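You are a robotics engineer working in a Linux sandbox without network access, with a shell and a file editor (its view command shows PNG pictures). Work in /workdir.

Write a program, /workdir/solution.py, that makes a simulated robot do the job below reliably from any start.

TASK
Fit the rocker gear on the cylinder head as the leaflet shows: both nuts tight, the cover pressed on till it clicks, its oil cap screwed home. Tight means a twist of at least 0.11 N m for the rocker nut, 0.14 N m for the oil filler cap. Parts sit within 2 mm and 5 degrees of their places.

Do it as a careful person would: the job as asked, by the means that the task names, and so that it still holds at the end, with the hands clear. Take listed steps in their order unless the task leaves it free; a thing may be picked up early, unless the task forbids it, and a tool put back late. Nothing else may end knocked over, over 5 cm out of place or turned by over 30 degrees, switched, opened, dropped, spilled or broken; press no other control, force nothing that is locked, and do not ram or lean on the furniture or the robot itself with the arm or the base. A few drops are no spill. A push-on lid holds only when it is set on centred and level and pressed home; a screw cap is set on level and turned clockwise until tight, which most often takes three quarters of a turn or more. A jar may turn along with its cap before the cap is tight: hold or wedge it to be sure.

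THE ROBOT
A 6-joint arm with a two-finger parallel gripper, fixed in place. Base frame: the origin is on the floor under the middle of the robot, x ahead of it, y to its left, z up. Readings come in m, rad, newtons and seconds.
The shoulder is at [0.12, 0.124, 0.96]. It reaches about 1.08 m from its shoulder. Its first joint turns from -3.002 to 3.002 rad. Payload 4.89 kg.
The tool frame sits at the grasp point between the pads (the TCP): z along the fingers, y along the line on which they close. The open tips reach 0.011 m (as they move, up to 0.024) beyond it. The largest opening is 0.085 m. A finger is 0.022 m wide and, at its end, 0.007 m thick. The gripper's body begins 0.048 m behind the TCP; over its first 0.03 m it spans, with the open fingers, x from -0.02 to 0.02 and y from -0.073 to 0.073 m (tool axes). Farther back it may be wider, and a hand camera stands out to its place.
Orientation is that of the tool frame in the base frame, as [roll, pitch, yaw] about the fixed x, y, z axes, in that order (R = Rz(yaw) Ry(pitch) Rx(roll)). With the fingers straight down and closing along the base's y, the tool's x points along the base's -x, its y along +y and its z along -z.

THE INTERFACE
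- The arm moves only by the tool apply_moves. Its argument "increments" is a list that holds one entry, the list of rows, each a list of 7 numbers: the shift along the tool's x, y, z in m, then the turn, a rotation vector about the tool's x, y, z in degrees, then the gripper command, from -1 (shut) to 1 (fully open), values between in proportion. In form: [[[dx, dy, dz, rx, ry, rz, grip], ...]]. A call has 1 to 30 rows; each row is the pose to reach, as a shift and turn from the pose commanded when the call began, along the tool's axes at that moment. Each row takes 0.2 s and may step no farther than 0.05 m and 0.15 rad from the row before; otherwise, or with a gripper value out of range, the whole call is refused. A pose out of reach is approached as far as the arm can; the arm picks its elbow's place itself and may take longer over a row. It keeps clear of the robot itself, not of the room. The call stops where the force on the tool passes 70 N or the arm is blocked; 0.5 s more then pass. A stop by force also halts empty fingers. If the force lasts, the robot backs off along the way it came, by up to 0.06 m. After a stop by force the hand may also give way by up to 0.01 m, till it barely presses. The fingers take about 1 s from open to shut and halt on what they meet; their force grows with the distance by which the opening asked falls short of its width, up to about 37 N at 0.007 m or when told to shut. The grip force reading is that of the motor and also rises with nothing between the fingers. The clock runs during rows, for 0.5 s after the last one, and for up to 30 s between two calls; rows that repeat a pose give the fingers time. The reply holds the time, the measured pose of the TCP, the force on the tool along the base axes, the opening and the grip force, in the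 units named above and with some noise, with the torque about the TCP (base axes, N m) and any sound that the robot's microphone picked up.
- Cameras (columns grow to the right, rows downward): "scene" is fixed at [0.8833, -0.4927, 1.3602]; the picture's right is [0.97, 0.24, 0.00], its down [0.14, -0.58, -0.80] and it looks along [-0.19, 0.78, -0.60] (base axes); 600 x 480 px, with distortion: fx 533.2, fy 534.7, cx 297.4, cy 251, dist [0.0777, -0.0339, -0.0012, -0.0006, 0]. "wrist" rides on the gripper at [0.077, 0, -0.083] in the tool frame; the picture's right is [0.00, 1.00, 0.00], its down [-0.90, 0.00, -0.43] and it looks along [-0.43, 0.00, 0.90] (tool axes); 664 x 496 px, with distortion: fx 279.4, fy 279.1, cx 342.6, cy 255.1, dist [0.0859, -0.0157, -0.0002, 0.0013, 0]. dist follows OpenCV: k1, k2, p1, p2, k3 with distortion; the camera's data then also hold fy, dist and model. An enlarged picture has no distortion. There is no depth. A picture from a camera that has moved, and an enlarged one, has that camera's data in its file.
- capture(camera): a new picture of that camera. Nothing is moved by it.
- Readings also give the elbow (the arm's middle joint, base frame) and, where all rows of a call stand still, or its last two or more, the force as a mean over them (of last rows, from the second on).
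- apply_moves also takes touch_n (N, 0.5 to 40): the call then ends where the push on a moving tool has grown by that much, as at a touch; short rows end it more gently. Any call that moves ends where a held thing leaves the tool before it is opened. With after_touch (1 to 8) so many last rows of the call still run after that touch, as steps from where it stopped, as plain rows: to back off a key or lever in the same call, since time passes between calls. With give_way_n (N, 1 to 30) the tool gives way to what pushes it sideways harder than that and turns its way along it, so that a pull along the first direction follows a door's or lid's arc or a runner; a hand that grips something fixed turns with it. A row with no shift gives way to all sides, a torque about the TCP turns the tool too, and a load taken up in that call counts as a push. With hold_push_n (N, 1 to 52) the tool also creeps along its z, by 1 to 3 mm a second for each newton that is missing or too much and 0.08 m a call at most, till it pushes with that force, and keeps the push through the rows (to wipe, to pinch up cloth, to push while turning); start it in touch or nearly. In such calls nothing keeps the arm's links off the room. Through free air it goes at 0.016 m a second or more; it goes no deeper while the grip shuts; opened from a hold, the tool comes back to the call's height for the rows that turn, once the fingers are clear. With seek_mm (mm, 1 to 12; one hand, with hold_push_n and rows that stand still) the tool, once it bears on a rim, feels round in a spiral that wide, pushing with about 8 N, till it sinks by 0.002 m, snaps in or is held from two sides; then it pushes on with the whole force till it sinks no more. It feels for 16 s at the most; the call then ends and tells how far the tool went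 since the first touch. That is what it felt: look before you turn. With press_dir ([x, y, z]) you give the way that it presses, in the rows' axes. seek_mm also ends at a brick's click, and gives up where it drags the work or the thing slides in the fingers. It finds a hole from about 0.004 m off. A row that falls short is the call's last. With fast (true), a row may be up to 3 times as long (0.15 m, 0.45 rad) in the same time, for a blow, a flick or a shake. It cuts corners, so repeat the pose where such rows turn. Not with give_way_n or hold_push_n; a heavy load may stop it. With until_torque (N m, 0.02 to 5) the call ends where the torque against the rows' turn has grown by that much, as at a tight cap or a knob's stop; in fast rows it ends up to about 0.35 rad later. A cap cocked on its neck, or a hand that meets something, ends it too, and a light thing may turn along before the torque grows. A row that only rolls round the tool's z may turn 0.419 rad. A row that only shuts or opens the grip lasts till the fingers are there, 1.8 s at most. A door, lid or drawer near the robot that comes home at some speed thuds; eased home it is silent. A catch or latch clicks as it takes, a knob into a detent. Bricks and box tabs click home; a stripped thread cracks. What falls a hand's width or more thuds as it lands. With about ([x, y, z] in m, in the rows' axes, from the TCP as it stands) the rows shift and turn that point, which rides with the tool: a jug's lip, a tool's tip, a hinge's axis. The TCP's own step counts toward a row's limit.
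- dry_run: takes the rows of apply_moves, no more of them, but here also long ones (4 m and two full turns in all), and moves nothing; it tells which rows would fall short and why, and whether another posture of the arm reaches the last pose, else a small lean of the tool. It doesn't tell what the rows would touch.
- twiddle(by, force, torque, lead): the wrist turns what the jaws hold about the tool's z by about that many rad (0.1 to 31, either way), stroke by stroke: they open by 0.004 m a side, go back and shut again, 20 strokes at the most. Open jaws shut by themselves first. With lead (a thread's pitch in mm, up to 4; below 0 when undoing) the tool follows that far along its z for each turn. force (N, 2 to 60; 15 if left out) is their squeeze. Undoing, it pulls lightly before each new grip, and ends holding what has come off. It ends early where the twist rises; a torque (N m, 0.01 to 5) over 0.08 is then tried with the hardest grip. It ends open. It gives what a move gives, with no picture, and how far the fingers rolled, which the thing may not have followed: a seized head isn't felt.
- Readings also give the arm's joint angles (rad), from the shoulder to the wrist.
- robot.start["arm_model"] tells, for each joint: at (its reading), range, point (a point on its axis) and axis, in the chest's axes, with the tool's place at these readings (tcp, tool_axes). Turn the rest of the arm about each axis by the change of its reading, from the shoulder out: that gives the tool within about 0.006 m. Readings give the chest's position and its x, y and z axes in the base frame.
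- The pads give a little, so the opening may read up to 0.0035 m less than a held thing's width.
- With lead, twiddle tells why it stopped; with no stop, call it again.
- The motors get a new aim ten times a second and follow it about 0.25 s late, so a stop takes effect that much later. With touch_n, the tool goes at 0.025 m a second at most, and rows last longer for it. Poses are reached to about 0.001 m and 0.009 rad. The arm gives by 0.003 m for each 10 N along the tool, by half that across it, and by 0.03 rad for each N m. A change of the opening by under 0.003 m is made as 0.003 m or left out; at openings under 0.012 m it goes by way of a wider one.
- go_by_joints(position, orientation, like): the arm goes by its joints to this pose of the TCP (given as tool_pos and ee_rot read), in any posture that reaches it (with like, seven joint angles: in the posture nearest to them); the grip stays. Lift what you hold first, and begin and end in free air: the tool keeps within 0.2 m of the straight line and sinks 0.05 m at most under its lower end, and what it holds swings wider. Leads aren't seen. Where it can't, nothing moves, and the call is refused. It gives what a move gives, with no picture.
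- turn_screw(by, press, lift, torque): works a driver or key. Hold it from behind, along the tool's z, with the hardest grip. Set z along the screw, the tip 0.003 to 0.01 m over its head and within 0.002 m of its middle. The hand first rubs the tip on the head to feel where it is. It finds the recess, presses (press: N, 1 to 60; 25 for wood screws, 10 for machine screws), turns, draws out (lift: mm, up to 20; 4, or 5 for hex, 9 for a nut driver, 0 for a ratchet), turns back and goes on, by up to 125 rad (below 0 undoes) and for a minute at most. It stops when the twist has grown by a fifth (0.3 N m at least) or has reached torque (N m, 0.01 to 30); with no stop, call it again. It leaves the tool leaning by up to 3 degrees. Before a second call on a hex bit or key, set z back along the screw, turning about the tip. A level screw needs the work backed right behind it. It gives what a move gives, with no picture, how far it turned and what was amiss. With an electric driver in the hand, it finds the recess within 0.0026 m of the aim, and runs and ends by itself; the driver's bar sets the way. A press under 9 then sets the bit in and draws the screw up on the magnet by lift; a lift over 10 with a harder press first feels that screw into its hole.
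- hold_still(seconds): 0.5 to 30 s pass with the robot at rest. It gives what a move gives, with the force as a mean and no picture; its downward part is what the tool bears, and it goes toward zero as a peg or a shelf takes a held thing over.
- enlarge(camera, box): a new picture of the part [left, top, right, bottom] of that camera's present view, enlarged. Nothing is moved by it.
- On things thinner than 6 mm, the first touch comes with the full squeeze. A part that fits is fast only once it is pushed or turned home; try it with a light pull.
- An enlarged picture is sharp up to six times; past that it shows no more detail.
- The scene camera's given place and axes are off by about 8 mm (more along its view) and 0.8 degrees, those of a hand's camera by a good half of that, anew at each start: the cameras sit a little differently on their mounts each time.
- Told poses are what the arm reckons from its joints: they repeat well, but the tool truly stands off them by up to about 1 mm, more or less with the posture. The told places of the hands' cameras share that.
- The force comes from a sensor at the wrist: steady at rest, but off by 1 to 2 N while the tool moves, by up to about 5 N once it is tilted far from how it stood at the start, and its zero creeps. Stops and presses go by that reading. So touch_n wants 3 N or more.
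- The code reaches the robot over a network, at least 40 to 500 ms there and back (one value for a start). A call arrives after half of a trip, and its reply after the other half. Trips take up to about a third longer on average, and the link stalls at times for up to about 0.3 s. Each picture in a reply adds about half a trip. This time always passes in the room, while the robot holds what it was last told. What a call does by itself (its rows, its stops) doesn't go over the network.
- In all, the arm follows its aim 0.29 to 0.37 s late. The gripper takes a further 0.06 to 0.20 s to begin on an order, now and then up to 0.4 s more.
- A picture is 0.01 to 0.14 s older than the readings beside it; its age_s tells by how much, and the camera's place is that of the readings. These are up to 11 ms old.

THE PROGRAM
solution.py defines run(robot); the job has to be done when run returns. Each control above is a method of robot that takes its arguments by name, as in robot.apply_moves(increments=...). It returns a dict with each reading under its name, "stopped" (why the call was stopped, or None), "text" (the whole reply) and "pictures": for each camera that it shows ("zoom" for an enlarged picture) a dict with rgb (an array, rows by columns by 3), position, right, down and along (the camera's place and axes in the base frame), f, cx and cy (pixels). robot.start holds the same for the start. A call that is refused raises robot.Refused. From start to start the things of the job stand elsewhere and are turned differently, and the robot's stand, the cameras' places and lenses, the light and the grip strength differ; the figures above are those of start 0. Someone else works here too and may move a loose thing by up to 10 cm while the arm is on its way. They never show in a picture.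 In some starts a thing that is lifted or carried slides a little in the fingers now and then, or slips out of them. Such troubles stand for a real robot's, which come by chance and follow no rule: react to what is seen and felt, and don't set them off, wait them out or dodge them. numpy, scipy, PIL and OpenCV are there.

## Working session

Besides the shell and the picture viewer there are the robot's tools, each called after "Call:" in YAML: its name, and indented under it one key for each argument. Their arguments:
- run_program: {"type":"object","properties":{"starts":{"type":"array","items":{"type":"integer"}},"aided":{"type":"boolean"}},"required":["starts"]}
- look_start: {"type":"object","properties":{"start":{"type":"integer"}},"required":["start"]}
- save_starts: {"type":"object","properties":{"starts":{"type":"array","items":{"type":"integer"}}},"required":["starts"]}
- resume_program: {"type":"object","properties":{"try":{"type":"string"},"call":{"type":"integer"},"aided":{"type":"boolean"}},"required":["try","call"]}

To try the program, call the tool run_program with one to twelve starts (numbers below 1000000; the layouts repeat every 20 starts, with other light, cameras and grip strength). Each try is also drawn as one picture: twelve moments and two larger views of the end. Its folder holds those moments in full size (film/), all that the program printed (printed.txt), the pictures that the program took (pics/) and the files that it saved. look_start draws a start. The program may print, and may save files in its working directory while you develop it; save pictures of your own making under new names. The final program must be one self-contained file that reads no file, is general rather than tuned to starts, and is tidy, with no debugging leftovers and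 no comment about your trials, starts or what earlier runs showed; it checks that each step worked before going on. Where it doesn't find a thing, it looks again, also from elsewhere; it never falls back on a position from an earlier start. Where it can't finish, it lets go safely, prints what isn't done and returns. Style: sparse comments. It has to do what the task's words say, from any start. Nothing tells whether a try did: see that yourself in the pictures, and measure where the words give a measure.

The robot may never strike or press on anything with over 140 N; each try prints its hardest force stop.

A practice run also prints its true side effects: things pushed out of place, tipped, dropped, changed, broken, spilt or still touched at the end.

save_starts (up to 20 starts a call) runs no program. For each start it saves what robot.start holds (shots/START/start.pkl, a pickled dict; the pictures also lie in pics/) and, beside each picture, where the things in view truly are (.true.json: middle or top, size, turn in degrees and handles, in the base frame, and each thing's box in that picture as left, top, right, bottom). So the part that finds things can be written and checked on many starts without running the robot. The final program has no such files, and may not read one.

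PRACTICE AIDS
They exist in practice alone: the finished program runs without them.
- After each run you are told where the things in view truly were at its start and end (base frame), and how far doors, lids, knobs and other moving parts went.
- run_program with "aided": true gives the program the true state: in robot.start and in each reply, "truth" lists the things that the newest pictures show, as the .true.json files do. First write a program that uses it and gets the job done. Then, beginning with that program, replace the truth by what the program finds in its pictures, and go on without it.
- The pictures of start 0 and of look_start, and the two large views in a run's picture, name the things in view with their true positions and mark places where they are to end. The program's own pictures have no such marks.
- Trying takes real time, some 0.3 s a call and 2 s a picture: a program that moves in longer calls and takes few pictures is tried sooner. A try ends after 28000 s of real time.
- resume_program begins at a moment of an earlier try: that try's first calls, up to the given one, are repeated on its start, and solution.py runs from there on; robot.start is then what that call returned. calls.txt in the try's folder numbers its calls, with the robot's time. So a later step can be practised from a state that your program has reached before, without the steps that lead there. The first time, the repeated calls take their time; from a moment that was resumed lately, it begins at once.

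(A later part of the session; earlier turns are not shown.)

```bash
cd /workdir; cat src/c_view.py src/d_arm.py
```

```text
# ---------------------------------------------------------------- pictures and edge fitting

def hidden(points, eye, things):
    hid = np.zeros(len(points), bool)
    for model, place in things:
        if hid.all():
            break
        back = inv(place)
        rest, origin = apply(back, points[~hid]), apply(back, eye)
        centre = rest.mean(0)
        ray = origin - centre
        nearest = centre + ray * np.clip((model.middle - centre) @ ray / (ray @ ray), 0, 1)
        if norm(nearest - model.middle) < model.radius + norm(rest - centre, axis=1).max():
            hid[~hid] = model.hides(rest, origin, model.halo)
    return hid


class View:
    """A picture with its camera; `mount` corrects the camera's told pose."""

    def __init__(self, picture, mount=None):
        self.rgb = picture["rgb"]
        self.size = np.array(self.rgb.shape[1::-1])
        axes = np.array([picture["right"], picture["down"], picture["along"]], float).T
        self.told = pose(picture["position"], Rotation.from_matrix(axes).as_matrix())
        self.f = np.array([picture["f"], picture.get("fy", picture["f"])])
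        self.c = np.array([picture["cx"], picture["cy"]])
        self.dist = np.array(picture.get("dist", np.zeros(5)), float)
        self.tool, self.hand = None, []
        self.slopes, self.maps = {}, {}
        self.correct(np.eye(4) if mount is None else mount)

    def correct(self, mount):
        self.T = self.told @ mount
        self.eye = self.T[:3, 3]

    def project(self, points, T=None):
        T = self.T if T is None else T
        q = (np.asarray(points) - T[:3, 3]) @ T[:3, :3]
        xy = q[..., :2] / np.maximum(q[..., 2:], 1e-3)
        if self.dist.any():
            k1, k2, p1, p2, _ = self.dist
            x, y = xy[..., 0], xy[..., 1]
            r2 = np.minimum(x * x + y * y, 3.0)
            k = 1 + k1 * r2 + k2 * r2 * r2
            xy = np.stack([x * k + 2 * p1 * x * y + p2 * (r2 + 2 * x * x),
                           y * k + p1 * (r2 + 2 * y * y) + 2 * p2 * x * y], -1)
        return xy * self.f + self.c

    def rays(self, pixels):
        xy = (np.asarray(pixels, float).reshape(-1, 1, 2) - self.c) / self.f
        if self.dist.any():
            xy = cv2.undistortPoints(xy, np.eye(3), self.dist)
        return np.c_[xy[:, 0], np.ones(len(xy))] @ self.T[:3, :3].T

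    def on_level(self, pixels, z):
        rays = self.rays(pixels)
        return self.eye + rays * ((z - self.eye[2]) / np.minimum(rays[:, 2], -1e-3))[:, None]

    def within(self, pixels, border=3):
        return ((pixels > border) & (pixels < self.size - 1 - border)).all(-1)

    def scale(self, point):
        return self.f[0] / max((point - self.eye) @ self.T[:3, 2], 0.02)

    def slope(self, blur):
        """Colour gradients of the picture's logarithm, scaled so that a step gives its height."""
        if blur not in self.slopes:
            image = np.log(cv2.GaussianBlur(self.rgb.astype(np.float32), (0, 0), blur) + 25)
            gain = 2.5 * np.hypot(blur, 0.9) / 8
            self.slopes[blur] = [cv2.Sobel(image, cv2.CV_32F, k, 1 - k) * np.float32(gain) for k in (1, 0)]
        return self.slopes[blur]

    def edge_strength(self, pixels, normals, blur):
        """How strong an edge runs square to the normals at the pixels (points by steps by 2)."""
        gx, gy = (cv2.remap(g, pixels.astype(np.float32), None, cv2.INTER_LINEAR) for g in self.slope(blur))
        nx, ny = normals[:, 0, None, None], normals[:, 1, None, None]
        across = norm(gx * nx + gy * ny, axis=-1)
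        along = norm(gy * nx - gx * ny, axis=-1)
        return across, across * np.clip(1.15 - 1.6 * along / (across + 1e-6), 0, 1)

    def outline(self, model, T, others=(), step=None):
        """The model's visible edge points with their pixels and their normals in the picture."""
        points, ways = model.edge_points(apply(inv(T), self.eye), step)
        world = apply(T, points)
        pixels = self.project(world)
        keep = self.within(pixels)
        keep[keep] = ~hidden(world[keep], self.eye, list(others) + self.hand)
        ahead = self.project(world + 1e-4 * ways @ T[:3, :3].T) - pixels
        length = norm(ahead, axis=1)
        keep &= length > 0.3e-4 * self.scale(apply(T, model.middle))
        self.kept = keep
        return points[keep], pixels[keep], ahead[keep][:, ::-1] * (1, -1) / length[keep, None]

    def match(self, model, T, reach, others=()):
        """For each edge point, the nearest good edge in the picture within reach (m)."""
        scale = self.scale(apply(T, model.middle))
        reach = max(reach * scale, 2.5)
        blur = 0.8 if reach < 9 else 1.5 if reach < 22 else 2.5
        points, pixels, normals = self.outline(model, T, others, max(model.step, 2.5 / scale))
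        if not len(points):
            return points, pixels, normals, np.zeros(0), np.zeros(0)
        steps = np.linspace(-reach, reach, 2 * int(min(reach * 1.5, 24)) + 1)
        raw, good = self.edge_strength(pixels[:, None] + steps[:, None] * normals[:, None], normals, blur)
        peak = (raw[:, 1:-1] >= raw[:, :-2]) & (raw[:, 1:-1] > raw[:, 2:])
        good = good[:, 1:-1]
        merit = peak * good / (good + 0.15) * np.exp(-1.2 * (steps[1:-1] / reach) ** 2)
        k, rows = merit.argmax(1), np.arange(len(points))
        before, at, after = raw[rows, k], raw[rows, k + 1], raw[rows, k + 2]
        fine = np.clip(0.5 * (before - after) / np.minimum(before - 2 * at + after, -1e-9), -0.5, 0.5)
        offset = steps[k + 1] + fine * (steps[1] - steps[0])
        weight = np.clip((good[rows, k] - 0.03) / 0.09, 0, 1) * peak[rows, k]
        return points, pixels + offset[:, None] * normals, normals / scale, weight, offset / scale

    def edge_maps(self, shrink):
        """For eight directions, where edges run that way, in the picture made smaller by shrink."""
        if shrink not in self.maps:
            size = np.round(self.size / shrink).astype(int)
            image = cv2.resize(self.rgb.astype(np.float32), tuple(size), interpolation=cv2.INTER_AREA)
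            image = np.log(cv2.GaussianBlur(image, (0, 0), 0.6) + 25)
            gx, gy = (cv2.Scharr(image, cv2.CV_32F, k, 1 - k) / 14 for k in (1, 0))
            a, b = (gx * gx - gy * gy).sum(2), (2 * gx * gy).sum(2)
            height, way = np.sqrt(np.hypot(a, b)), np.arctan2(b, a)
            height = np.maximum(height - 0.5 * cv2.blur(height, (5, 5)) - 0.015, 0)
            height = height / (height + 0.06)
            maps = np.zeros((8, size[1] + 2, size[0] + 2), np.float32)
            for k in range(8):
                m = height * np.maximum(np.cos(way - k * np.pi / 4), 0).astype(np.float32) ** 2
                m = cv2.GaussianBlur(cv2.dilate(m, np.ones((3, 3))), (0, 0), 0.9)
                maps[k, 1:-1, 1:-1] = m - 0.6 * cv2.blur(m, (17, 17))
            self.maps[shrink] = maps, size / self.size
        return self.maps[shrink]

    def slide(self, model, T, shifts, grain, others):
        """The summed edge evidence for the model at each shift, and the number of points summed."""
        middle = apply(T, model.middle)
        maps, zoom = self.edge_maps(max(1.0, round(grain * self.scale(middle) / 0.75) / 2))
        _, pixels, normals = self.outline(model, T, others, max(model.length.sum() / 260, grain))
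        moves = np.rint((self.project(middle + shifts) - self.project(middle)) * zoom).astype(int)
        pixels = np.rint((pixels + 0.5) * zoom + 0.5).astype(int)
        way = np.rint(np.arctan2(normals[:, 1], normals[:, 0]) * 8 / np.pi).astype(int) % 8
        u = np.clip(pixels[:, 0, None] + moves[:, 0], 0, maps.shape[2] - 1)
        v = np.clip(pixels[:, 1, None] + moves[:, 1], 0, maps.shape[1] - 1)
        return maps[way[:, None], v, u].sum(0), len(pixels)


Fit = namedtuple("Fit", "T quality points")


def spread(shift, tilt, axes=np.eye(3)):
    """A pose's weight as a guess, from its errors along (mm) and about (degrees) the axes."""
    W = np.zeros((6, 6))
    W[:3, :3] = axes @ np.diag((np.ones(3) * shift * MM) ** -2.0) @ axes.T
    W[3:, 3:] = axes @ np.diag(rad(np.ones(3) * tilt) ** -2.0) @ axes.T
    return W


FREE = spread(20, 30)


def edge_equations(view, model, T, reach, others):
    points, targets, normals, weight, offset = view.match(model, T, reach, others)
    world = apply(T, points)
    pixels = view.project(world)
    pull = np.stack([((view.project(world + d) - pixels) * normals).sum(1) for d in np.eye(3) * 1e-5], 1) / 1e-5
    near = max(0.25 * MM, 1.0 / view.scale(apply(T, model.middle)))
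    good = (weight * np.exp(-0.5 * (offset / near) ** 2)).sum()
    return world, pull, offset, weight * min(1, 300 / max(len(points), 1)), good


def solve(J, offset, weight, reach, W, away):
    x = np.zeros(J.shape[1])
    for _ in range(4):
        w = weight / (1 + ((J @ x - offset) / (0.4 * reach)) ** 2) ** 2 / (0.2 * MM + 0.3 * reach) ** 2
        x = np.linalg.solve(J.T @ (J * w[:, None]) + W, J.T @ (w * offset) + W @ away)
    return x


def fit(model, T, views, W=FREE, others=(), reaches=(2, 1.4, 1, 0.7, 0.5, 0.4), guess=None):
    """Moves the model till its edges lie on those in the pictures; guess pulls with weight W."""
    guess = T if guess is None else guess
    for reach in np.array(reaches) * MM:
        world, pull, offset, weight, good = zip(*[edge_equations(v, model, T, reach, others) for v in views])
        world, pull, offset, weight = map(np.concatenate, (world, pull, offset, weight))
        J = np.c_[pull, np.cross(world - T[:3, 3], pull)]
        T = nudged(T, solve(J, offset, weight, reach, W, gap(T, guess)))
    return Fit(T, sum(good) / max(len(world), 25), len(world))


def fit_mount(things, views, mount, reaches, free=None):
    """Fits the camera's true place on its mount to known things; with the weight `free`, the
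    first thing's pose too."""
    things = list(things)
    start = things[0][1]
    W = np.zeros((12, 12))
    W[:6, :6], W[6:, 6:] = spread(0.01, 0.001) if free is None else free, spread(10, 1)
    for reach in np.array(reaches) * MM:
        rows, quality = [], []
        for view in views:
            view.correct(mount)
            for k, (model, T) in enumerate(things):
                world, pull, offset, weight, good = edge_equations(view, model, T, reach, things[:k] + things[k + 1:])
                axes = view.told[:3, :3]
                rows.append(np.c_[pull * (k == 0), np.cross(world - T[:3, 3], pull) * (k == 0),
                                  -pull @ axes, -np.cross(world - view.eye, pull) @ axes, offset, weight])
                if k == 0:
                    quality.append(good / max(len(world), 25))
        rows = np.vstack(rows)
        x = solve(rows[:, :12], rows[:, 12], rows[:, 13], reach, W,
                  np.r_[gap(things[0][1], start), gap(mount, np.eye(4))])
        things[0], mount = (things[0][0], nudged(things[0][1], x[:6])), nudged(mount, x[6:])
    for view in views:
        view.correct(mount)
    return mount, things[0][1], quality


def grid(x, y, z, step, axes=np.eye(3)):
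    """Shifts of up to x, y, z mm along the axes."""
    spans = [np.arange(-int(r / s), int(r / s) + 1) * s for r, s in zip((x, y, z), np.ones(3) * step)]
    return np.stack(np.meshgrid(*spans), -1).reshape(-1, 3) * MM @ axes.T


def search(model, poses, views, shifts, grain, others=(), keep=4):
    """The best of the poses, each at the shift where the pictures bear it out most."""
    found = []
    for T in poses:
        sums, counts = zip(*[view.slide(model, T, shifts, grain * MM, others) for view in views])
        score = sum(sums) / (sum(counts) + 12 * len(views))
        found.append((score.max(), moved(T, shifts[score.argmax()])))
    return sorted(found, key=lambda f: -f[0])[:keep]


# ---------------------------------------------------------------- the arm

class Trouble(Exception):
    pass


class Dropped(Trouble):
    pass


CAMERA = pose((0.077, 0, -0.083), turn((0, -np.arcsin(0.43), 0)) @ turn((0, 0, np.pi / 2)))
WIDEST = 0.085
ROLL_LIMIT = 2.9
Posture = namedtuple("Posture", "stretch roll level joints")


class Arm:
    def __init__(self, robot):
        self.robot = robot
        model = robot.start["arm_model"]
        point, axis = np.array(model["point"]) + robot.start["chest position"], np.array(model["axis"])
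        self.base = point[0]
        self.upper, self.fore = (norm(np.cross(point[b] - point[a], axis[1])) for a, b in ((1, 3), (3, 4)))
        self.side = (point[5] - point[0]) @ axis[1]
        self.wrist = abs((point[6] - point[5]) @ axis[5])
        self.hand = (np.add(model["tcp"], robot.start["chest position"]) - point[5]) @ axis[6]
        self.grip, self.holding = 1.0, False
        self.mount, self.scene_mount = np.eye(4), np.eye(4)
        self.lens, self.scene_lens = (View(robot.start["pictures"][name]) for name in ("wrist", "scene"))
        self.read(robot.start)
        self.aim = self.tool
        self.bias = self.lens.told[:3, 3] - (self.tool @ CAMERA)[:3, 3]

    def read(self, reply):
        self.reply = reply
        self.tool = pose(reply["tool_pos"], Rotation.from_euler("xyz", reply["ee_rot"]).as_matrix())
        self.force, self.opening = np.array(reply["force"]), reply["opening"]
        return reply

    def posture(self, T):
        """For tool poses: the share of the arm's length that they need, the last joint's angle, the
        tool's x where that angle is zero, and the places of the wrist's joints."""
        z = T[..., :3, 2]
        knuckle = T[..., :3, 3] - self.hand * z
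        d = knuckle - self.base
        reach = np.maximum(np.hypot(d[..., 0], d[..., 1]), self.side)
        heading = np.arctan2(d[..., 1], d[..., 0]) - np.arcsin(self.side / reach)
        hinge = np.stack([-np.sin(heading), np.cos(heading), 0 * heading], -1)
        level = np.cross(hinge, z)
        level = level / np.maximum(norm(level, axis=-1, keepdims=True), 1e-9)
        wrist = knuckle + self.wrist * level
        stretch = norm(wrist - self.side * hinge - self.base, axis=-1) / (self.upper + self.fore)
        roll = np.arctan2(-(T[..., :3, 1] * level).sum(-1), (T[..., :3, 0] * level).sum(-1))
        return Posture(stretch, roll, level, np.stack([knuckle, wrist, wrist - self.side * hinge], -2))

    def strain(self, T):
        """What a tool pose costs; infinite where the arm can't take it."""
        stretch, roll, _, _ = self.posture(T)
        lean = np.arccos(np.clip(-T[..., 2, 2], -1, 1))
        cost = (0.6 * lean ** 2 + 0.03 * roll ** 2 + np.maximum(np.abs(roll) - 2.6, 0)
                + 25 * np.maximum(stretch - 0.965, 0))
        return np.where((stretch < 0.992) & (stretch > 0.25) & (np.abs(roll) < ROLL_LIMIT) & (lean < rad(56)), cost, np.inf)

    def rolled(self, place, z, roll):
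        level = self.posture(pose(place, np.c_[z, z, z])).level
        x = turn(z * roll) @ level
        return pose(place, np.c_[x, np.cross(z, x), z])

    def within_reach(self, T):
        """T, drawn towards the robot as far as the arm needs."""
        inward = unit((self.base - T[:3, 3]) * (1, 1, 0))
        for _ in range(200):
            if self.posture(T).stretch < 0.994:
                break
            T = moved(T, inward * 0.003)
        return T

    def line(self, A, B, step=0.04):
        """Poses from A to B, turning the way that the last joint allows."""
        roll_a, roll_b = self.posture(A).roll, self.posture(B).roll
        lean = turn_of(swing(A[:3, 2], B[:3, 2]))
        count = int(np.ceil(max(norm(B[:3, 3] - A[:3, 3]) / step, (abs(roll_b - roll_a) + norm(lean)) / 0.13, 1)))
        while True:
            poses = [self.rolled(A[:3, 3] + s * (B[:3, 3] - A[:3, 3]), turn(s * lean) @ A[:3, 2],
                                 roll_a + s * (roll_b - roll_a)) for s in np.arange(1, count + 1) / count]
            if max(norm(gap(a, b)[3:]) for a, b in zip([A] + poses, poses)) < 0.145:
                return poses
            count += 1 + count // 8

    def follow(self, poses, **options):
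        """Sends the poses as rows. Returns whether a touch or a twist that was asked for ended it."""
        for k in range(0, len(poses), 30):
            steps = [inv(self.aim) @ T for T in poses[k:k + 30]]
            rows = [[float(v) for v in (*S[:3, 3], *np.degrees(turn_of(S[:3, :3])), self.grip)] for S in steps]
            reply = self.read(self.robot.apply_moves(increments=[rows], **options))
            self.aim = poses[k:k + 30][-1]
            off = gap(self.aim, self.tool)
            if reply["stopped"] or "hold_push_n" in options or "out of reach" in reply["text"]:
                self.aim = self.tool
            elif norm(self.force) < 4:
                self.aim = nudged(self.aim, 0.3 * off)
            why = reply["stopped"] or ""
            if self.holding and ("left" in why or "slip" in why or "lost" in why):
                self.holding = False
                raise Dropped("the part left the fingers")
            if "as was asked" in why:
                return True
            if "hold_push_n" not in options and (why or "out of reach" in reply["text"]):
                raise Trouble("the arm was stopped: " + (why or "out of reach"))
        return False

    def go(self, *targets, step=0.04, rest=1, **options):
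        poses = [self.aim]
        for T in targets:
            poses += [self.within_reach(P) for P in self.line(poses[-1], T, step)]
        return self.follow(poses[1:] + poses[-1:] * rest, **options)

    def shift(self, by, **options):
        return self.go(moved(self.aim, by), **options)

    def close_in(self, T, point, way, strides=(4, 2.7, 1.3, 0), **options):
        """Comes to T along way in short strides, correcting a point of the tool after each."""
        for stride in strides:
            target = moved(T, way * stride * MM)
            if self.go(target, step=0.005, rest=2, **options):
                return True
            self.aim = moved(self.aim, 0.4 * (apply(self.tool, point) - apply(self.aim, point)))
        return False

    def jaws(self, opening):
        self.grip = float(np.clip(2 * opening / WIDEST - 1, -1, 1))
        self.follow([self.aim] * 3)

    def call(self, name, **arguments):
        reply = self.read(getattr(self.robot, name)(**arguments))
        self.aim = self.tool
        return reply

    def picture(self, points=None, camera="wrist", most=6):
        """A picture, enlarged to show the points if they are given."""
        wrist = camera == "wrist"
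        lens, mount = (self.lens, self.mount) if wrist else (self.scene_lens, self.scene_mount)
        reply = None
        if points is not None:
            pixels = lens.project(points, (self.tool @ CAMERA if wrist else lens.told) @ mount)
            low, high = np.clip(pixels.min(0), 0, lens.size), np.clip(pixels.max(0), 0, lens.size)
            half = lens.size / 2 * max(((high - low) / lens.size).max() * 1.06, 1 / most)
            if half[0] < 0.42 * lens.size[0]:
                middle = np.clip((low + high) / 2, half, lens.size - half)
                reply = self.robot.enlarge(camera=camera, box=[int(v) for v in (*(middle - half), *(middle + half))])
        reply = reply or self.robot.capture(camera=camera)
        if "tool_pos" in reply:
            self.read(reply)
        view = View(reply["pictures"].get("zoom") or reply["pictures"][camera])
        view.tool = self.tool
        if wrist:
            self.bias = 0.85 * self.bias + 0.15 * (view.told[:3, 3] - (self.tool @ CAMERA)[:3, 3])
            view.told = moved(view.told, -self.bias)
            view.tool = view.told @ inv(CAMERA)
        view.hand = [(hand_model(round(self.opening / MM)), view.tool)]
        view.correct(mount)
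        return view
```

```bash
cd /workdir; cat src/e_bench.py src/f_look.py src/g_find.py src/h_job.py
```

```text
# ---------------------------------------------------------------- the bench and the ways about it

class Thing:
    def __init__(self, kind, T):
        self.kind, self.model, self.T = kind, kind.model, T
        self.fitted = False

    @property
    def middle(self):
        return apply(self.T, self.model.middle)


Plan = namedtuple("Plan", "grasp pick goal spare")


def clearance(points, solids, slack=0.0, far=0.03):
    centre = points.mean(0)
    radius = norm(points - centre, axis=1).max()
    least = far
    for model, T in solids:
        if norm(apply(T, model.middle) - centre) < radius + model.radius + far:
            least = min(least, (model.distance(apply(inv(T), points), far + np.max(slack)) - slack).min())
    return least


def way_up(tool):
    """The steepest way out of a grasp that keeps the pads in their planes."""
    return unit(UP - tool[:3, 1] * tool[2, 1])


def lowest(model, T):
    return apply(T, model.corners)[:, 2].min()


def stood(model, R, place):
    """The model turned by R, its middle over place and its lowest point on it."""
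    T = pose(place - R @ model.middle, R)
    return moved(T, UP * (place[2] - lowest(model, T)))


def spun(T, count):
    return [T @ flat(0, 0, 0, 2 * np.pi * k / count) for k in range(count)]


class Bench:
    def __init__(self, robot):
        self.arm = Arm(robot)
        self.board = self.head = None
        self.things = []
        self.held = self.in_hand = None

    def solids(self, *without):
        fixed = [(ROOM, self.board), (BOARD, self.board), (HEAD, self.head)]
        parts = [(t.model, t.T) for t in self.things if t is not self.held and t not in without]
        return [(model, T) for model, T in fixed + parts if T is not None]

    def room(self, tool, opening, solids):
        """The hand's and the wrist's clearance; more is asked of them the farther from the fingertips."""
        skin = hand_skin(round(opening / MM))
        slack = 0.06 * np.maximum(-skin[:, 2] - 0.01, 0)
        return min(clearance(apply(tool, skin), solids, slack),
                   clearance(self.arm.posture(tool).joints, solids[:1], 0.07))

    def room_to_grip(self, tool, width, spare, solids):
        rise = way_up(tool)
        least = self.room(tool, width, solids)
        for height in (0, 0.008, 0.02, 0.04):
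            if least > 0:
                least = min(least, self.room(moved(tool, rise * height), width + 2 * spare, solids) + height / 10)
        return least

    def travel(self, goal):
        """Goes to a pose in free air, over whatever stands between."""
        arm, solids = self.arm, self.solids()
        start = arm.aim
        load = apply(self.in_hand, self.held.model.corners) if self.held else np.zeros((1, 3))

        def clear(T):
            return self.room(T, arm.opening, solids) > 0.012 and clearance(apply(T, load), solids) > 0.012

        for level in max(start[2, 3], goal[2, 3]) + np.arange(0, 0.3, 0.015):
            a, b = (moved(T, UP * (level - T[2, 3])) for T in (start, goal))
            if all(clear(arm.within_reach(T)) for T in arm.line(a, b, 0.012)):
                break
        arm.go(a, b, goal)

    def plan(self, thing, goals, lift, square=False):
        """The best grasp that suits the part both where it lies and at one of the goals."""
        arm, kind = self.arm, thing.kind
        solids = self.solids(thing)

        def strain(tools, rise):
            raised = tools.copy()
            raised[..., 2, 3] += rise
            return np.maximum(arm.strain(tools), arm.strain(raised))

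        picks = thing.T @ kind.tools
        first = kind.costs + strain(picks, 0.04)
        if square:
            first[[not g.square for g in kind.grasps]] = np.inf
        usable = np.flatnonzero(np.isfinite(first))
        costs = first[usable, None] + strain(np.array(goals)[None] @ kind.tools[usable, None], lift)
        at_pick, at_goal, best, least = {}, {}, None, np.inf
        for index in np.argsort(costs, axis=None):
            row, column = divmod(index, len(goals))
            if costs[row, column] >= least or len(at_pick) + len(at_goal) > (60 if best else 1200):
                break
            grasp, pick = kind.grasps[usable[row]], picks[usable[row]]
            if row not in at_pick:
                at_pick[row] = max((min(self.room_to_grip(pick, grasp.width, spare, solids), 0.7 * spare), spare)
                                   for spare in (0.008, 0.004))
            room, spare = at_pick[row]
            if room < 0.0008:
                continue
            put = goals[column] @ grasp.tool
            key = tuple(np.round(put[:3].ravel(), 3))
            if key not in at_goal:
                at_goal[key] = self.room_to_grip(put, grasp.width, 0.004, solids)
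            room = min(room, at_goal[key])
            cost = costs[row, column] + 600 * max(0.0025 - room, 0)
            if room >= 0.0008 and cost < least:
                best, least = Plan(grasp, pick, goals[column], spare), cost
        return best

    def free_spots(self, thing):
        """Places on the board with room all round, the handiest first."""
        spots = apply(self.board, grid(300, 120, 0, 20))
        solids = self.solids(thing)[2:]
        stands = np.vstack([apply(self.board, s.low) for s in BOARD.solids[2:]]
                           + [apply(T, model.corners) for model, T in solids])
        room = norm(spots[:, None, :2] - stands[:, :2], axis=2).min(1) - thing.model.radius
        cost = (15 * np.maximum(0.1 - room, 0) + norm(spots - thing.middle, axis=1)
                + 4 * np.maximum(np.abs(norm((spots - self.arm.base)[:, :2], axis=1) - 0.66) - 0.1, 0))
        chosen = []
        for k in np.argsort(cost):
            if room[k] > 0.015 and all(norm(spots[k] - spot) > 0.08 for spot in chosen):
                chosen.append(spots[k])
        return chosen[:4]


# ---------------------------------------------------------------- looking

DECK = np.r_[HEAD.solids[1].high * (1.2, 1.2, 1), [(0, 0, 0.125)]]


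def surround(model, T, margin):
    return (apply(T, model.corners)[:, None] + grid(1, 1, 1, 1) / MM * margin).reshape(-1, 3)


def best_fit(model, found, views, W=FREE, others=()):
    return max((fit(model, T, views, W, others, (3, 2, 1.4, 1, 0.7, 0.5, 0.4)) for _, T in found),
               key=lambda f: f.quality)


class Lookout(Bench):
    def viewpoint(self, model, T, distance, earlier=(), others=None):
        """A tool pose from which the model is well seen, and from another side than before."""
        arm, solids = self.arm, self.solids()
        others = solids if others is None else others
        middle = apply(T, model.middle)
        outward = unit((middle - arm.base) * (1, 1, 0))
        roll_now = arm.posture(arm.aim).roll
        options = []
        for lean in rad((0, 20, 35)):
            for roll in rad(np.arange(-150, 151, 30)):
                R = arm.rolled(middle, outward * np.sin(lean) - UP * np.cos(lean), roll)[:3, :3]
                for slant in rad((5, 25, 38)):
                    ray = R @ (-np.sin(slant), 0, np.cos(slant))
                    apart = min([angle(ray, middle - view.eye) for view in earlier], default=1.0)
                    for farther in (0, 0.04, 0.09):
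                        tool = pose(middle - (distance + farther) * ray - R @ CAMERA[:3, 3], R)
                        cost = (arm.strain(tool) + 0.15 * abs(roll - roll_now) + 4 * max(0.75 - apart, 0)
                                + 10 * farther + abs(angle(ray, -UP) - 0.45))
                        options.append((float(cost), tool))
        best, least = None, np.inf
        for cost, tool in sorted(options, key=lambda o: o[0]):
            if cost >= least:
                break
            if self.room(tool, arm.opening, solids) > 0.02:
                eye = (tool @ CAMERA)[:3, 3]
                points = apply(T, model.edge_points(apply(inv(T), eye), model.length.sum() / 120)[0])
                cost += 4 * hidden(points, eye, others + [(hand_model(round(arm.opening / MM)), tool)]).mean()
                if cost < least:
                    best, least = tool, cost
        if best is None:
            raise Trouble("there is nowhere to look from")
        return best

    def look(self, thing, earlier=(), margin=0.008, distance=0.22):
        self.travel(self.viewpoint(thing.model, thing.T, distance, earlier, self.solids(thing)))
        return self.arm.picture(surround(thing.model, thing.T, margin))

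    def calibrate(self):
        """Finds the head, and the hand camera's true place, from views all round the head."""
        arm, views, seen = self.arm, [], []
        outward = unit((self.head[:3, 3] - arm.base) * (1, 1, 0))
        for roll, lean, heading in ((0, 0, 0), (-75, 25, -90), (-150, 25, 0), (-75, 25, 90),
                                    (0, 20, 0), (75, 25, -90), (150, 0, 0), (75, 25, 90)):
            along = turn(UP * rad(heading)) @ outward * np.sin(rad(lean)) - UP * np.cos(rad(lean))
            middle = apply(self.head, np.array([0, 0, 0.07]))
            R = arm.rolled(middle, along, rad(roll))[:3, :3]
            ray = R @ CAMERA[:3, 2]
            tool = arm.within_reach(pose(middle - (0.22 if views else 0.27) * ray - R @ CAMERA[:3, 3], R))
            if self.room(tool, arm.opening, self.solids()) < 0.015:
                continue
            self.travel(tool)
            view = arm.picture(apply(self.head, DECK) if views else surround(HEAD, self.head, 0.03))
            reach, turns = (12, (0,)) if views else (40, range(-9, 10, 3))
            found = search(HEAD, [self.head @ flat(0, 0, 0, rad(a)) for a in turns], [view],
                           grid(reach, reach, 0, 1.5), 2.0, keep=2)
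            found = best_fit(HEAD, found, [view], spread(20, (1, 1, 5)))
            if found.quality > 0.4:
                self.head = found.T
                views.append(view)
                seen.append(apply(inv(view.told) @ found.T, HEAD.corners[::20]))
        if len(views) < 4:
            raise Trouble("the cylinder head can't be made out")

        def misfit(x):
            mount, head = nudged(np.eye(4), x[:6]), nudged(self.head, x[6:])
            return np.r_[np.ravel([apply(v.told @ mount, s) - apply(head, HEAD.corners[::20])
                                   for v, s in zip(views, seen)]), 0.5 * x[:6]]

        x = least_squares(misfit, np.zeros(12)).x
        arm.mount, self.head, quality = fit_mount([(HEAD, nudged(self.head, x[6:]))], views, nudged(np.eye(4), x[:6]),
                                                  (2, 1.4, 1, 0.7, 0.5, 0.4, 0.4, 0.3), spread(20, (0.2, 0.2, 5)))
        if np.median(quality) < 0.4:
            raise Trouble("the hand camera can't be calibrated")

    def restings(self, kind, place, rests):
        """The poses in which a part may lie about there, on the board, the table or over the edge."""
        x, y, _ = apply(inv(self.board), place)
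        beyond = np.abs((x, y)) - BOARD.solids[0].most[:2]
        reach = kind.model.radius + 0.012
        levels = [(np.eye(3), z) for z, possible in ((0, beyond.max() < 0.012), (-BOARD_THICKNESS * MM, beyond.max() > -0.008))
                  if possible]
        for k in (0, 1):
            if abs(beyond[k]) < reach and beyond[1 - k] < reach:
                outward = self.board[:3, k] * np.sign((x, y)[k])
                steepest = min(np.arcsin(min(BOARD_THICKNESS * MM / (0.8 * kind.model.radius), 1)), rad(40))
                levels += [(turn(np.cross(UP, outward) * a), -BOARD_THICKNESS * MM)
                           for a in np.linspace(0, steepest, int(steepest / rad(11)) + 2)[1:]]
        poses = []
        for rest in rests:
            turns = kind.turns if abs(rest[2, 2]) > 0.99 else 1
            yaws = np.arange(0, 360 / turns, 7.5 if kind.model.radius > 0.05 else 12) if turns else [0]
            poses += [stood(kind.model, tip @ turn((0, 0, rad(yaw))) @ rest, np.r_[place[:2], self.board[2, 3] + z])
                      for tip, z in levels for yaw in yaws]
        return poses

    def locate(self, thing):
        """Measures a part's pose from two sides. Returns whether it is about where it was."""
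        model, others = thing.model, self.solids(thing)[1:]
        views = [self.look(thing, margin=0.016)]
        poses = [thing.T] + self.restings(thing.kind, thing.middle, thing.kind.rests)
        found = best_fit(model, search(model, poses, views, grid(12, 12, 0, 1), 1.0, others, 5), views,
                         spread((5, 5, 2), 10), others)
        if found.quality < 0.3:
            return False
        thing.T = found.T
        views.append(self.look(thing, views))
        sight = unit(thing.middle - views[0].eye)
        found = search(model, [thing.T], views[1:], np.arange(-14, 14.1, 0.5)[:, None] * sight * MM, 0.7, others)
        found = best_fit(model, found, views, spread(5, 10), others)
        thing.T = found.T
        return found.quality > 0.35


# ---------------------------------------------------------------- finding

def top_view(view, frame, half, step):
    """The picture's logarithm on a level plane, where that shows, and the plane's points."""
    x, y = np.meshgrid(*(np.arange(-h, h + step / 2, step) for h in half))
    points = apply(frame, np.stack([x, y, 0 * x], -1))
    pixels = view.project(points)
    logs = np.log(cv2.GaussianBlur(view.rgb.astype(np.float32), (0, 0), 0.8) + 8)
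    shown = view.within(pixels) & ((points - view.eye) @ view.T[:3, 2] > 0.05)
    return cv2.remap(logs, pixels.astype(np.float32), None, cv2.INTER_LINEAR), shown, points


def wooden(logs):
    return (logs[..., 0] - logs[..., 2] > 0.27) & (np.abs(logs[..., 0] - logs[..., 1] - 0.15) < 0.17) & (logs[..., 1] > 3.7)


def find_board(view, base):
    """The board's pose, from the oblong of its size that holds the most wood, and how well it fits."""
    wood = wooden(np.log(cv2.GaussianBlur(view.rgb.astype(np.float32), (0, 0), 1) + 8)).astype(np.uint8)
    pixel = np.unravel_index(cv2.distanceTransform(cv2.medianBlur(wood, 15), cv2.DIST_L2, 3).argmax(), wood.shape)[::-1]
    size, best = BOARD.solids[0].most[:2] * 2 / 0.008, (-np.inf, None)
    for z in np.arange(0.55, min(0.95, view.eye[2] - 0.15), 0.02):
        centre = view.on_level([pixel], z)[0]
        logs, shown, _ = top_view(view, flat(*centre), (0.8, 0.8), 0.008)
        votes = np.where(wooden(logs), 1, -1).astype(np.float32) * shown
        for yaw in range(0, 180, 3):
            turned = cv2.warpAffine(votes, cv2.getRotationMatrix2D((100, 100), yaw, 1), votes.shape)
            inner, middle, outer = (cv2.boxFilter(turned, -1, tuple(int(s) // 2 * 2 + 1 for s in size + grow),
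                                                  normalize=False, borderType=0) for grow in (-8, 0, 8))
            score = (2 * middle - outer - 0.8 * inner) / (8 * size.sum() + 0.2 * size.prod())
            row, column = np.unravel_index(score.argmax(), score.shape)
            if score.max() > best[0]:
                best = score.max(), flat(*centre, rad(yaw)) @ flat((column - 100) * 0.008, (row - 100) * 0.008, 0)
    if best[1] is None:
        return Fit(None, 0, 0)
    return max((fit(BOARD, T, [view], spread(20, (1, 1, 3)), reaches=(12, 9, 6, 4, 3, 3)) for T in spun(best[1], 2)),
               key=lambda f: f.quality + 0.1 * np.sign(f.T[:3, 1] @ (f.T[:3, 3] - base)))


class Finder(Lookout):
    pass


# ---------------------------------------------------------------- the job

def nearest_seat(kind, seat, T):
    """The seat, turned about its axis as near to T as the part's shape allows."""
    yaw = yaw_of(inv(seat) @ T)
    if kind.turns and not kind.screwed:
        yaw -= wrap(yaw, 2 * np.pi / kind.turns)
    return seat @ flat(0, 0, 0, yaw)


class Job(Finder):
    def pick(self, thing, plan):
        arm, width = self.arm, plan.grasp.width
        rise = way_up(plan.pick)
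        self.travel(arm.within_reach(moved(plan.pick, rise * 0.04)))
        arm.jaws(width + 2 * plan.spare)
        if arm.close_in(plan.pick, np.zeros(3), rise, (3, 0), touch_n=5) and norm(gap(arm.tool, plan.pick)[:3]) > 0.002:
            arm.shift(rise * 0.04)
            raise Trouble("the fingers met something on the way to the " + thing.kind.name)
        arm.jaws(width - 0.008)
        if not width - 0.0045 < arm.opening < width + 0.003 or arm.opening < 0.0008:
            arm.jaws(width + 2 * plan.spare)
            arm.shift(rise * 0.04)
            raise Trouble("the fingers missed the " + thing.kind.name)
        self.held, self.width, arm.holding = thing, width, True
        off = (inv(arm.tool) @ plan.pick)[:3, 3]
        self.in_hand = moved(inv(plan.grasp.tool), off * (1, 0, 1))
        arm.go(arm.within_reach(moved(arm.aim, UP * 0.04)), step=0.01)

    def let_go(self):
        arm = self.arm
        self.held.T = arm.tool @ self.in_hand
        self.held, arm.holding = None, False
        arm.jaws(max(self.width + 0.008, 0.013))
        arm.go(arm.within_reach(moved(arm.aim, way_up(arm.aim) * 0.045)), step=0.01)

    def sight(self, step):
        """Measures the head and how the part sits in the fingers."""
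        arm, thing = self.arm, self.held
        T = arm.tool @ self.in_hand
        below = moved(nearest_seat(thing.kind, self.head @ step.seat, T), UP * step.entry)
        view = arm.picture(np.r_[surround(thing.model, T, 0.006), surround(thing.model, below, 0.006)])
        T = view.tool @ self.in_hand
        axes = view.tool[:3, :3]
        found = fit(thing.model, T, [view], spread((0.6, 0.3, 0.3), (1, 2, 1), axes), reaches=(1.4, 1, 0.7, 0.5, 0.4))
        self.in_hand = inv(view.tool) @ found.T
        head = fit(HEAD, self.head, [view], spread((0.4, 0.4, 0.15), 0.05), self.solids()[3:] + [(thing.model, found.T)],
                   reaches=(1, 0.7, 0.5, 0.4))
        self.head = head.T

    def tool_for(self, step, height):
        seat = nearest_seat(step.kind, self.head @ step.seat, self.arm.tool @ self.in_hand)
        return moved(seat, UP * height) @ inv(self.in_hand)

    def height(self, step):
        return (self.arm.tool @ self.in_hand)[2, 3] - (self.head @ step.seat)[2, 3]

    def lower(self, step, height, force, pace=0.002):
        return self.arm.go(moved(self.arm.aim, UP * (height - self.height(step))), step=pace, touch_n=force)

    def insert(self, step):
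        arm = self.arm
        for attempt in range(4):
            self.sight(step)
            arm.close_in(self.tool_for(step, step.entry + 0.001), self.in_hand[:3, 3], UP, touch_n=4)
            self.lower(step, step.entry - 0.005, 4, 0.001)
            if self.height(step) < step.entry - 0.003:
                self.lower(step, step.release - 0.003, 8)
                return
            arm.shift(UP * 0.006)
        raise Trouble("the %s doesn't go in" % step.kind.name)

    def set_down(self, goal):
        arm, thing = self.arm, self.held
        tool = goal @ inv(self.in_hand)
        self.travel(arm.within_reach(moved(tool, UP * 0.025)))
        arm.go(moved(tool, UP * 0.005), step=0.005, touch_n=4) or arm.go(moved(tool, -UP * 0.004), step=0.001, touch_n=3)
        self.let_go()

    def rearrange(self, thing):
        """Moves a part that can't go straight to its seat to a free place, upright if that can be."""
        kind = thing.kind
        for rest in kind.rests:
            for spot in self.free_spots(thing):
                turned = [turn(UP * yaw) @ rest @ T[:3, :3] for yaw in rad(np.arange(0, 360, 30))
                          for T in spun(np.eye(4), 1 if rest[2, 2] > 0.99 else kind.turns or 12)]
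                plan = self.plan(thing, [stood(kind.model, R, spot) for R in turned], 0.03)
                if plan:
                    self.pick(thing, plan)
                    return self.set_down(plan.goal)
        raise Trouble("there is no way to grip the " + kind.name)

    def fetch(self, step):
        thing = min((t for t in self.things if t.kind is step.kind and not t.fitted),
                    key=lambda t: norm(t.middle - self.head[:3, 3]))
        for _ in range(5):
            if not self.locate(thing):
                raise Trouble("the %s isn't where it was" % step.kind.name)
            seat = moved(self.head @ step.seat, UP * step.release)
            goals = spun(seat, 24 if step.kind.screwed else step.kind.turns or 24)
            plan = self.plan(thing, goals, step.entry + 0.02, step.kind.screwed)
            if plan:
                break
            self.rearrange(thing)
        self.pick(thing, plan)
        above = moved(plan.goal, UP * max(0.135 + self.head[2, 3] - plan.goal[2, 3], step.entry + 0.01))
        self.travel(above @ inv(self.in_hand))
        return thing
```

```bash
cd /workdir; cat dev/hooks.py dev/t2.py dev/off.py dev/show.py dev/mont.py; nproc; free -g
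```

```text
# ================================================================ dev hooks
import pickle, time, os
np.set_printoptions(suppress=True, precision=2, linewidth=170)
DEV = dict(n=0, truth=None, t0=time.time(), depth=0, fits=[], job=None)
TRUTH_NAMES = {"pushrod guide plate": GUIDE_PLATE, "pushrod": PUSHROD, "rocker arm": ROCKER_ARM, "rocker pivot ball": PIVOT_BALL,
               "cork cover gasket": CORK_GASKET, "rocker nut": ROCKER_NUT, "rocker cover": ROCKER_COVER, "oil filler cap": OIL_CAP}
MODEL_NAMES = {id(v): k for k, v in list(globals().items()) if isinstance(v, Model)}


def say(*a):
    job = DEV["job"]
    print("[%d %.0fs]" % (DEV.get("calls", 0), job.arm.reply["time"] if job else 0), *a, flush=True)


def pm(T):
    return "(%.2f %.2f %.2f | %.1f %.1f %.1f)" % (*(T[:3, 3] * 1e3), *np.degrees(turn_of(T[:3, :3])))


def dg(A, B):
    return gap(A, B) * ([1e3] * 3 + [57.3] * 3)


class Spy:
    def __init__(self, robot):
        self._r = robot
        self.start, self.Refused = robot.start, robot.Refused

    def __getattr__(self, name):
        f = getattr(self._r, name)

        def call(**kw):
            r = f(**kw)
            DEV["calls"] = DEV.get("calls", 0) + 1
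            if r.get("truth"):
                DEV["truth"] = r["truth"]
            text = r["text"]
            tail = text[text.find("]]", text.find("chest axes")) + 2:].strip().replace("\n", " | ") if "chest axes" in text else ""
            opts = {k: v for k, v in kw.items() if k != "increments"}
            if name not in ("capture", "enlarge") and (set(opts) - {"touch_n"} or r["stopped"] or tail):
                say("  .", name, opts, "F", np.array(r["force"]), "Mz %.3f" % r["moment"][2], "o %.1f g %.0f" % (r["opening"] * 1e3, r["grip_force"]),
                    tail.replace("the force on the tool changed by as much as was asked; the commanded pose now lies on the row's line, as far along as the tool got", "TOUCH"))
            return r
        return call


def overlay(tag, view, items):
    img = np.ascontiguousarray(view.rgb[..., ::-1])
    img = (255 * (img / 255.0) ** 0.7).astype(np.uint8)
    for k, (model, T, others) in enumerate(items):
        _, px, _ = view.outline(model, T, others, max(model.step, 7 / view.scale(apply(T, model.middle))))
        for u, v in px:
            cv2.circle(img, (int(u * 16), int(v * 16)), 12, ((0, 255, 0), (255, 0, 255), (255, 255, 0))[k % 3], -1, cv2.LINE_AA, 4)
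    DEV["n"] += 1
    cv2.putText(img, "%d %s" % (DEV["n"], tag), (5, 20), 0, 0.6, (0, 0, 255), 2)
    cv2.imwrite("ov%03d_%s.jpg" % (DEV["n"], tag.split()[0]), img)


def watch(cls, name, after):
    plain = getattr(cls, name)

    def wrapped(self, *a, **k):
        first = len(DEV["fits"])
        t = time.process_time()
        out = plain(self, *a, **k)
        DEV["cpu"] = time.process_time() - t
        after(self, out, DEV["fits"][first:], *a, **k)
        return out
    setattr(cls, name, wrapped)


_fit = fit


def fit(model, T, views, W=FREE, others=(), *a, **k):
    out = _fit(model, T, views, W, others, *a, **k)
    DEV["fits"].append((model, T, views, others, out))
    DEV["fits"][:-400] = [None] * len(DEV["fits"][:-400])
    return out


def true_of(kind, point):
    things = DEV["truth"] or []
    things = things["things"] if isinstance(things, dict) else things
    c = [t for t in things if TRUTH_NAMES.get(t["name"]) is kind]
    if not c:
        return ""
    t = min(c, key=lambda t: norm(np.array(t["centre"]) - point))
    return "true-est %s yaw %s tilt %s z %s" % ((np.array(t["centre"]) - point) * 1e3, t["yaw"], t["tilt"], t["foot_top_z"])


def after_locate(self, out, fits, thing, *a, **k):
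    mine = [f for f in fits if f and f[4].T is thing.T] or fits[-1:]
    model, _, views, others, f = mine[-1]
    say("locate", thing.kind.name, out, "q", [round(float(x[4].quality), 2) for x in fits if x], "pts", f.points, "mid", thing.middle * 1e3,
        "yaw %.1f tilt %.1f" % (np.degrees(yaw_of(thing.T)), np.degrees(tilt_of(thing.T))), "in head", pm(inv(self.head) @ thing.T),
        true_of(thing.kind, thing.middle), "cpu %.1f" % DEV["cpu"])
    for v in views:
        overlay("loc " + thing.kind.name + " %.2f" % f.quality, v, [(model, f.T, others)])


def after_sight(self, out, fits, *a, **k):
    last = {}
    for model, T, views, others, f in fits:
        say("sight", MODEL_NAMES[id(model)], "q %.2f n %d" % (f.quality, f.points), "moved", dg(T, f.T))
        last[id(model)] = (model, f.T, others)
    if self.held:
        say("  in hand", pm(self.in_hand), true_of(self.held.kind, apply(self.arm.tool @ self.in_hand, self.held.model.middle)))
    if fits:
        overlay("sight", fits[-1][2][0], list(last.values()))


def after_plan(self, out, fits, thing, *a, **k):
    if out is None:
        return say("plan: none; cpu %.1f" % DEV["cpu"])
    lean = lambda T: np.degrees(angle(T[:3, 2], -UP))
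    put = out.goal @ out.grasp.tool
    say("plan", pm(out.grasp.tool), "w %.1f spare %.0f" % (out.grasp.width * 1e3, out.spare * 1e3), "lean %.0f/%.0f" % (lean(out.pick), lean(put)),
        "roll %.2f/%.2f stretch %.3f" % (self.arm.posture(out.pick).roll, self.arm.posture(put).roll, self.arm.posture(out.pick).stretch), "cpu %.1f" % DEV["cpu"])


def after_calibrate(self, out, fits, *a, **k):
    say("calibrated", pm(self.arm.mount), "head", pm(self.head), "q", [round(float(f[4].quality), 2) for f in fits], "cpu %.1f" % DEV["cpu"])


watch(Arm, "close_in", lambda self, out, fits, T, p, *a, **k: say("close_in", out, "off", (apply(self.tool, p) - apply(T, p)) * 1e3))
watch(Job, "locate", after_locate)
watch(Job, "sight", after_sight)
watch(Job, "plan", after_plan)
watch(Job, "calibrate", after_calibrate)
watch(Job, "lower", lambda self, out, fits, step, h, *a, **k: say("lower to %.1f -> %.2f" % (h * 1e3, self.height(step) * 1e3), out,
                                                            "xy off", (inv(self.head @ step.seat) @ self.arm.tool @ self.in_hand)[:2, 3] * 1e3))


def hint(job, robot):
    truth = robot.start["truth"]
    things = truth["things"] if isinstance(truth, dict) else truth
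    for t in things:
        yaw, c = rad(t["yaw"]), np.array(t["centre"])
        if t["name"] == "small cylinder head":
            job.head = flat(c[0], c[1], 0.732, yaw) @ mm(0, 8, 0)
        if t["name"] == "pushrod guide plate":
            job.board = flat(c[0], c[1], 0.742, yaw) @ inv(mm(-165, -105, 10))
        kind = TRUTH_NAMES.get(t["name"])
        if kind:
            R = turn((0, 0, yaw))
            job.things.append(Thing(kind, pose(c - R @ kind.model.middle, R)))


ALL_KINDS = {k.name: k for k in TRUTH_NAMES.values()}


def checkpoint(job, name, **extra):
    arm = job.arm
    state = dict(board=job.board, head=job.head, things=[{k: (v.name if k == "kind" else v) for k, v in vars(t).items() if k != "model"} for t in job.things],
                 held=job.things.index(job.held) if job.held else None, extra=extra, calls=DEV.get("calls", 0),
                 job={k: v for k, v in vars(job).items() if k in ("in_hand", "width")},
                 arm={k: getattr(arm, k) for k in ("grip", "holding", "mount", "scene_mount", "aim", "bias")},
                 start={k: v for k, v in DEV["start"].items() if k != "truth"})
    pickle.dump(state, open("cp_%s.pkl" % name, "wb"))
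    say("CHECKPOINT", name)


def restore(robot, path):
    state = pickle.load(open(path, "rb"))
    now, spy = robot.start, Spy(robot)
    spy.start = DEV["start"] = state["start"]
    job = DEV["job"] = Job(spy)
    job.arm.read(now)
    vars(job.arm).update(state["arm"])
    vars(job).update(state["job"])
    job.board, job.head = state["board"], state["head"]
    for d in state["things"]:
        t = Thing(ALL_KINDS[d.pop("kind")], d["T"])
        vars(t).update(d)
        job.things.append(t)
    job.held = None if state["held"] is None else job.things[state["held"]]
    DEV["calls"] = state["calls"]
    return job, state["extra"]


def begin(robot):
    DEV["start"] = robot.start
    job = DEV["job"] = Job(Spy(robot))
    return job


def seated(job, thing, step):
    thing.fitted = True
    thing.T = nearest_seat(step.kind, job.head @ step.seat, thing.T)
    others = job.solids(thing)[2:]
    views = [job.look(thing)]
    views.append(job.look(thing, views))
    poses = spun(thing.T, 72)[:12] if step.kind is ROCKER_NUT else [thing.T]
    f = best_fit(thing.model, search(thing.model, poses, views, grid(2, 2, 12, 1), 0.8, others, 2), views, spread(2, 4), others)
    thing.T = f.T
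    say("seated", pm(inv(job.head) @ f.T), f.quality, true_of(thing.kind, apply(f.T, thing.model.middle)))
    for v in views:
        overlay("seat", v, [(thing.model, f.T, others)])


def run(robot):
    job = begin(robot)
    arm = job.arm
    hint(job, robot)
    job.calibrate()
    def tw(**k):
        z = arm.tool[2, 3]
        r = arm.call("twiddle", **k)
        say("twiddle dz", (arm.tool[2, 3] - z) * 1e3, r["moment"])
        return r["text"]

    step = STEPS[9]
    thing = job.fetch(step)
    job.sight(step)
    T = job.tool_for(step, 0.0115)
    part = T @ job.in_hand
    far = unit((part[:3, 3] - T[:3, 3]) * (1, 1, 0))
    pivot = apply(T, (0, 0, tip_of(0.009)))
    T = pose(pivot, turn(np.cross(UP, far) * rad(5))) @ pose(-pivot) @ T
    arm.go(moved(T, UP * 0.014), step=0.01)
    arm.close_in(moved(T, UP * 0.008), job.in_hand[:3, 3], UP, touch_n=4)
    arm.go(moved(T, -UP * 0.002), step=0.001, touch_n=3)
    say("gasket at", pm(inv(job.head) @ arm.tool @ job.in_hand))
    overlay("gk", arm.picture(surround(GASKET, arm.tool @ job.in_hand, 0.005)), [])
    job.let_go()
    seated(job, thing, step)
    checkpoint(job, 10, k=10)

    step = STEPS[10]
    thing = job.fetch(step)
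    job.sight(step)
    arm.go(job.tool_for(step, step.entry + 0.008), step=0.01)
    arm.close_in(job.tool_for(step, step.entry + 0.001), job.in_hand[:3, 3], UP, touch_n=4)
    job.lower(step, -0.002, 5, 0.001)
    for f in range(10):
        arm.shift(-UP * 0.002)
        say("push", arm.force, job.height(step) * 1e3)
        if "click" in arm.reply["text"] or arm.force[2] > 50:
            break
    arm.go(moved(arm.tool, UP * 0.0003))
    say("eased", arm.force, job.height(step) * 1e3)
    job.let_go()
    seated(job, thing, step)
    checkpoint(job, 11, k=11)

    step = STEPS[11]
    thing = job.fetch(step)
    job.sight(step)
    arm.close_in(job.tool_for(step, step.entry + 0.001), job.in_hand[:3, 3], UP, touch_n=4)
    job.lower(step, -0.005, 4, 0.001)
    arm.holding = False
    if "rose" not in tw(by=4, force=20, torque=0.2, lead=2):
        overlay("tw", arm.picture(surround(CAP, job.head @ step.seat, 0.02)), [])
        tw(by=12, force=20, torque=0.2, lead=2)
    job.let_go()
    seated(job, thing, step)
"""Offline helpers: loads the library (src + hooks) and pictures of a run."""
import glob, json, os
_src = "".join(open(f).read() for f in sorted(glob.glob("/workdir/src/[a-z]_*.py"))) + open("/workdir/dev/hooks.py").read()
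open("/tmp/lib.py", "w").write(_src)
exec(compile(_src, "/tmp/lib.py", "exec"))
import sys
sys.path.insert(0, "/workdir/dev")
from mont import mont


def load(path, mount=None):
    d = json.load(open(path.rsplit(".", 1)[0] + ".json"))
    d["rgb"] = np.ascontiguousarray(cv2.imread(path.rsplit(".", 1)[0] + ".png")[..., ::-1])
    return View(d, mount)


def drawn(view, items, gamma=0.7):
    img = (255 * (view.rgb[..., ::-1] / 255.0) ** gamma).astype(np.uint8).copy()
    for k, (model, T, *others) in enumerate(items):
        _, px, _ = view.outline(model, T, others[0] if others else (), max(model.step, 5 / view.scale(apply(T, model.middle))))
        for u, v in px:
            cv2.circle(img, (int(u * 16), int(v * 16)), 12, ((0, 255, 0), (255, 0, 255), (255, 255, 0))[k % 3], -1, cv2.LINE_AA, 4)
    return img
import pickle,sys
sys.path.insert(0,'/workdir/dev')
from mont import mont
L={l['tag']:l for l in pickle.load(open(sys.argv[1],'rb'))}
mont([L[t]['pic']['rgb'][...,::-1] for t in sys.argv[5:]],sys.argv[2],int(sys.argv[3]),float(sys.argv[4]))
import sys,cv2,numpy as np
def mont(files,out,cols=2,scale=1.0):
    ims=[cv2.imread(f) if isinstance(f,str) else f for f in files]
    ims=[cv2.resize(i,None,fx=scale,fy=scale,interpolation=cv2.INTER_AREA if scale<1 else cv2.INTER_CUBIC) for i in ims]
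    h=max(i.shape[0] for i in ims);w=max(i.shape[1] for i in ims)
    rows=(len(ims)+cols-1)//cols
    M=np.zeros((rows*h,cols*w,3),np.uint8)
    for k,i in enumerate(ims):
        M[(k//cols)*h:(k//cols)*h+i.shape[0],(k%cols)*w:(k%cols)*w+i.shape[1]]=i
    cv2.imwrite(out,M)
if __name__=='__main__':
    mont(sys.argv[4:],sys.argv[1],int(sys.argv[2]),float(sys.argv[3]))
2
               total        used        free      shared  buff/cache   available
Mem:               3           0           3           0           0           3
Swap:              0           0           0
```

```bash
cd /workdir; python3 dev/mont.py /tmp/m0.png 3 1 shots/{0,2,6,7,13,16}/pics/000_scene.png; ls shots/0 shots/0/pics; ls runs | tail -20
```

```text
shots/0:
pics
start.pkl

shots/0/pics:
000_scene.json
000_scene.png
000_scene.true.json
000_wrist.json
000_wrist.png
000_wrist.true.json
002_start0
003_start0
004_start0
005_start0
006_start0
007_start0
008_start0
009_start0
010_start0
010_start15
010_start3
010_start7
```

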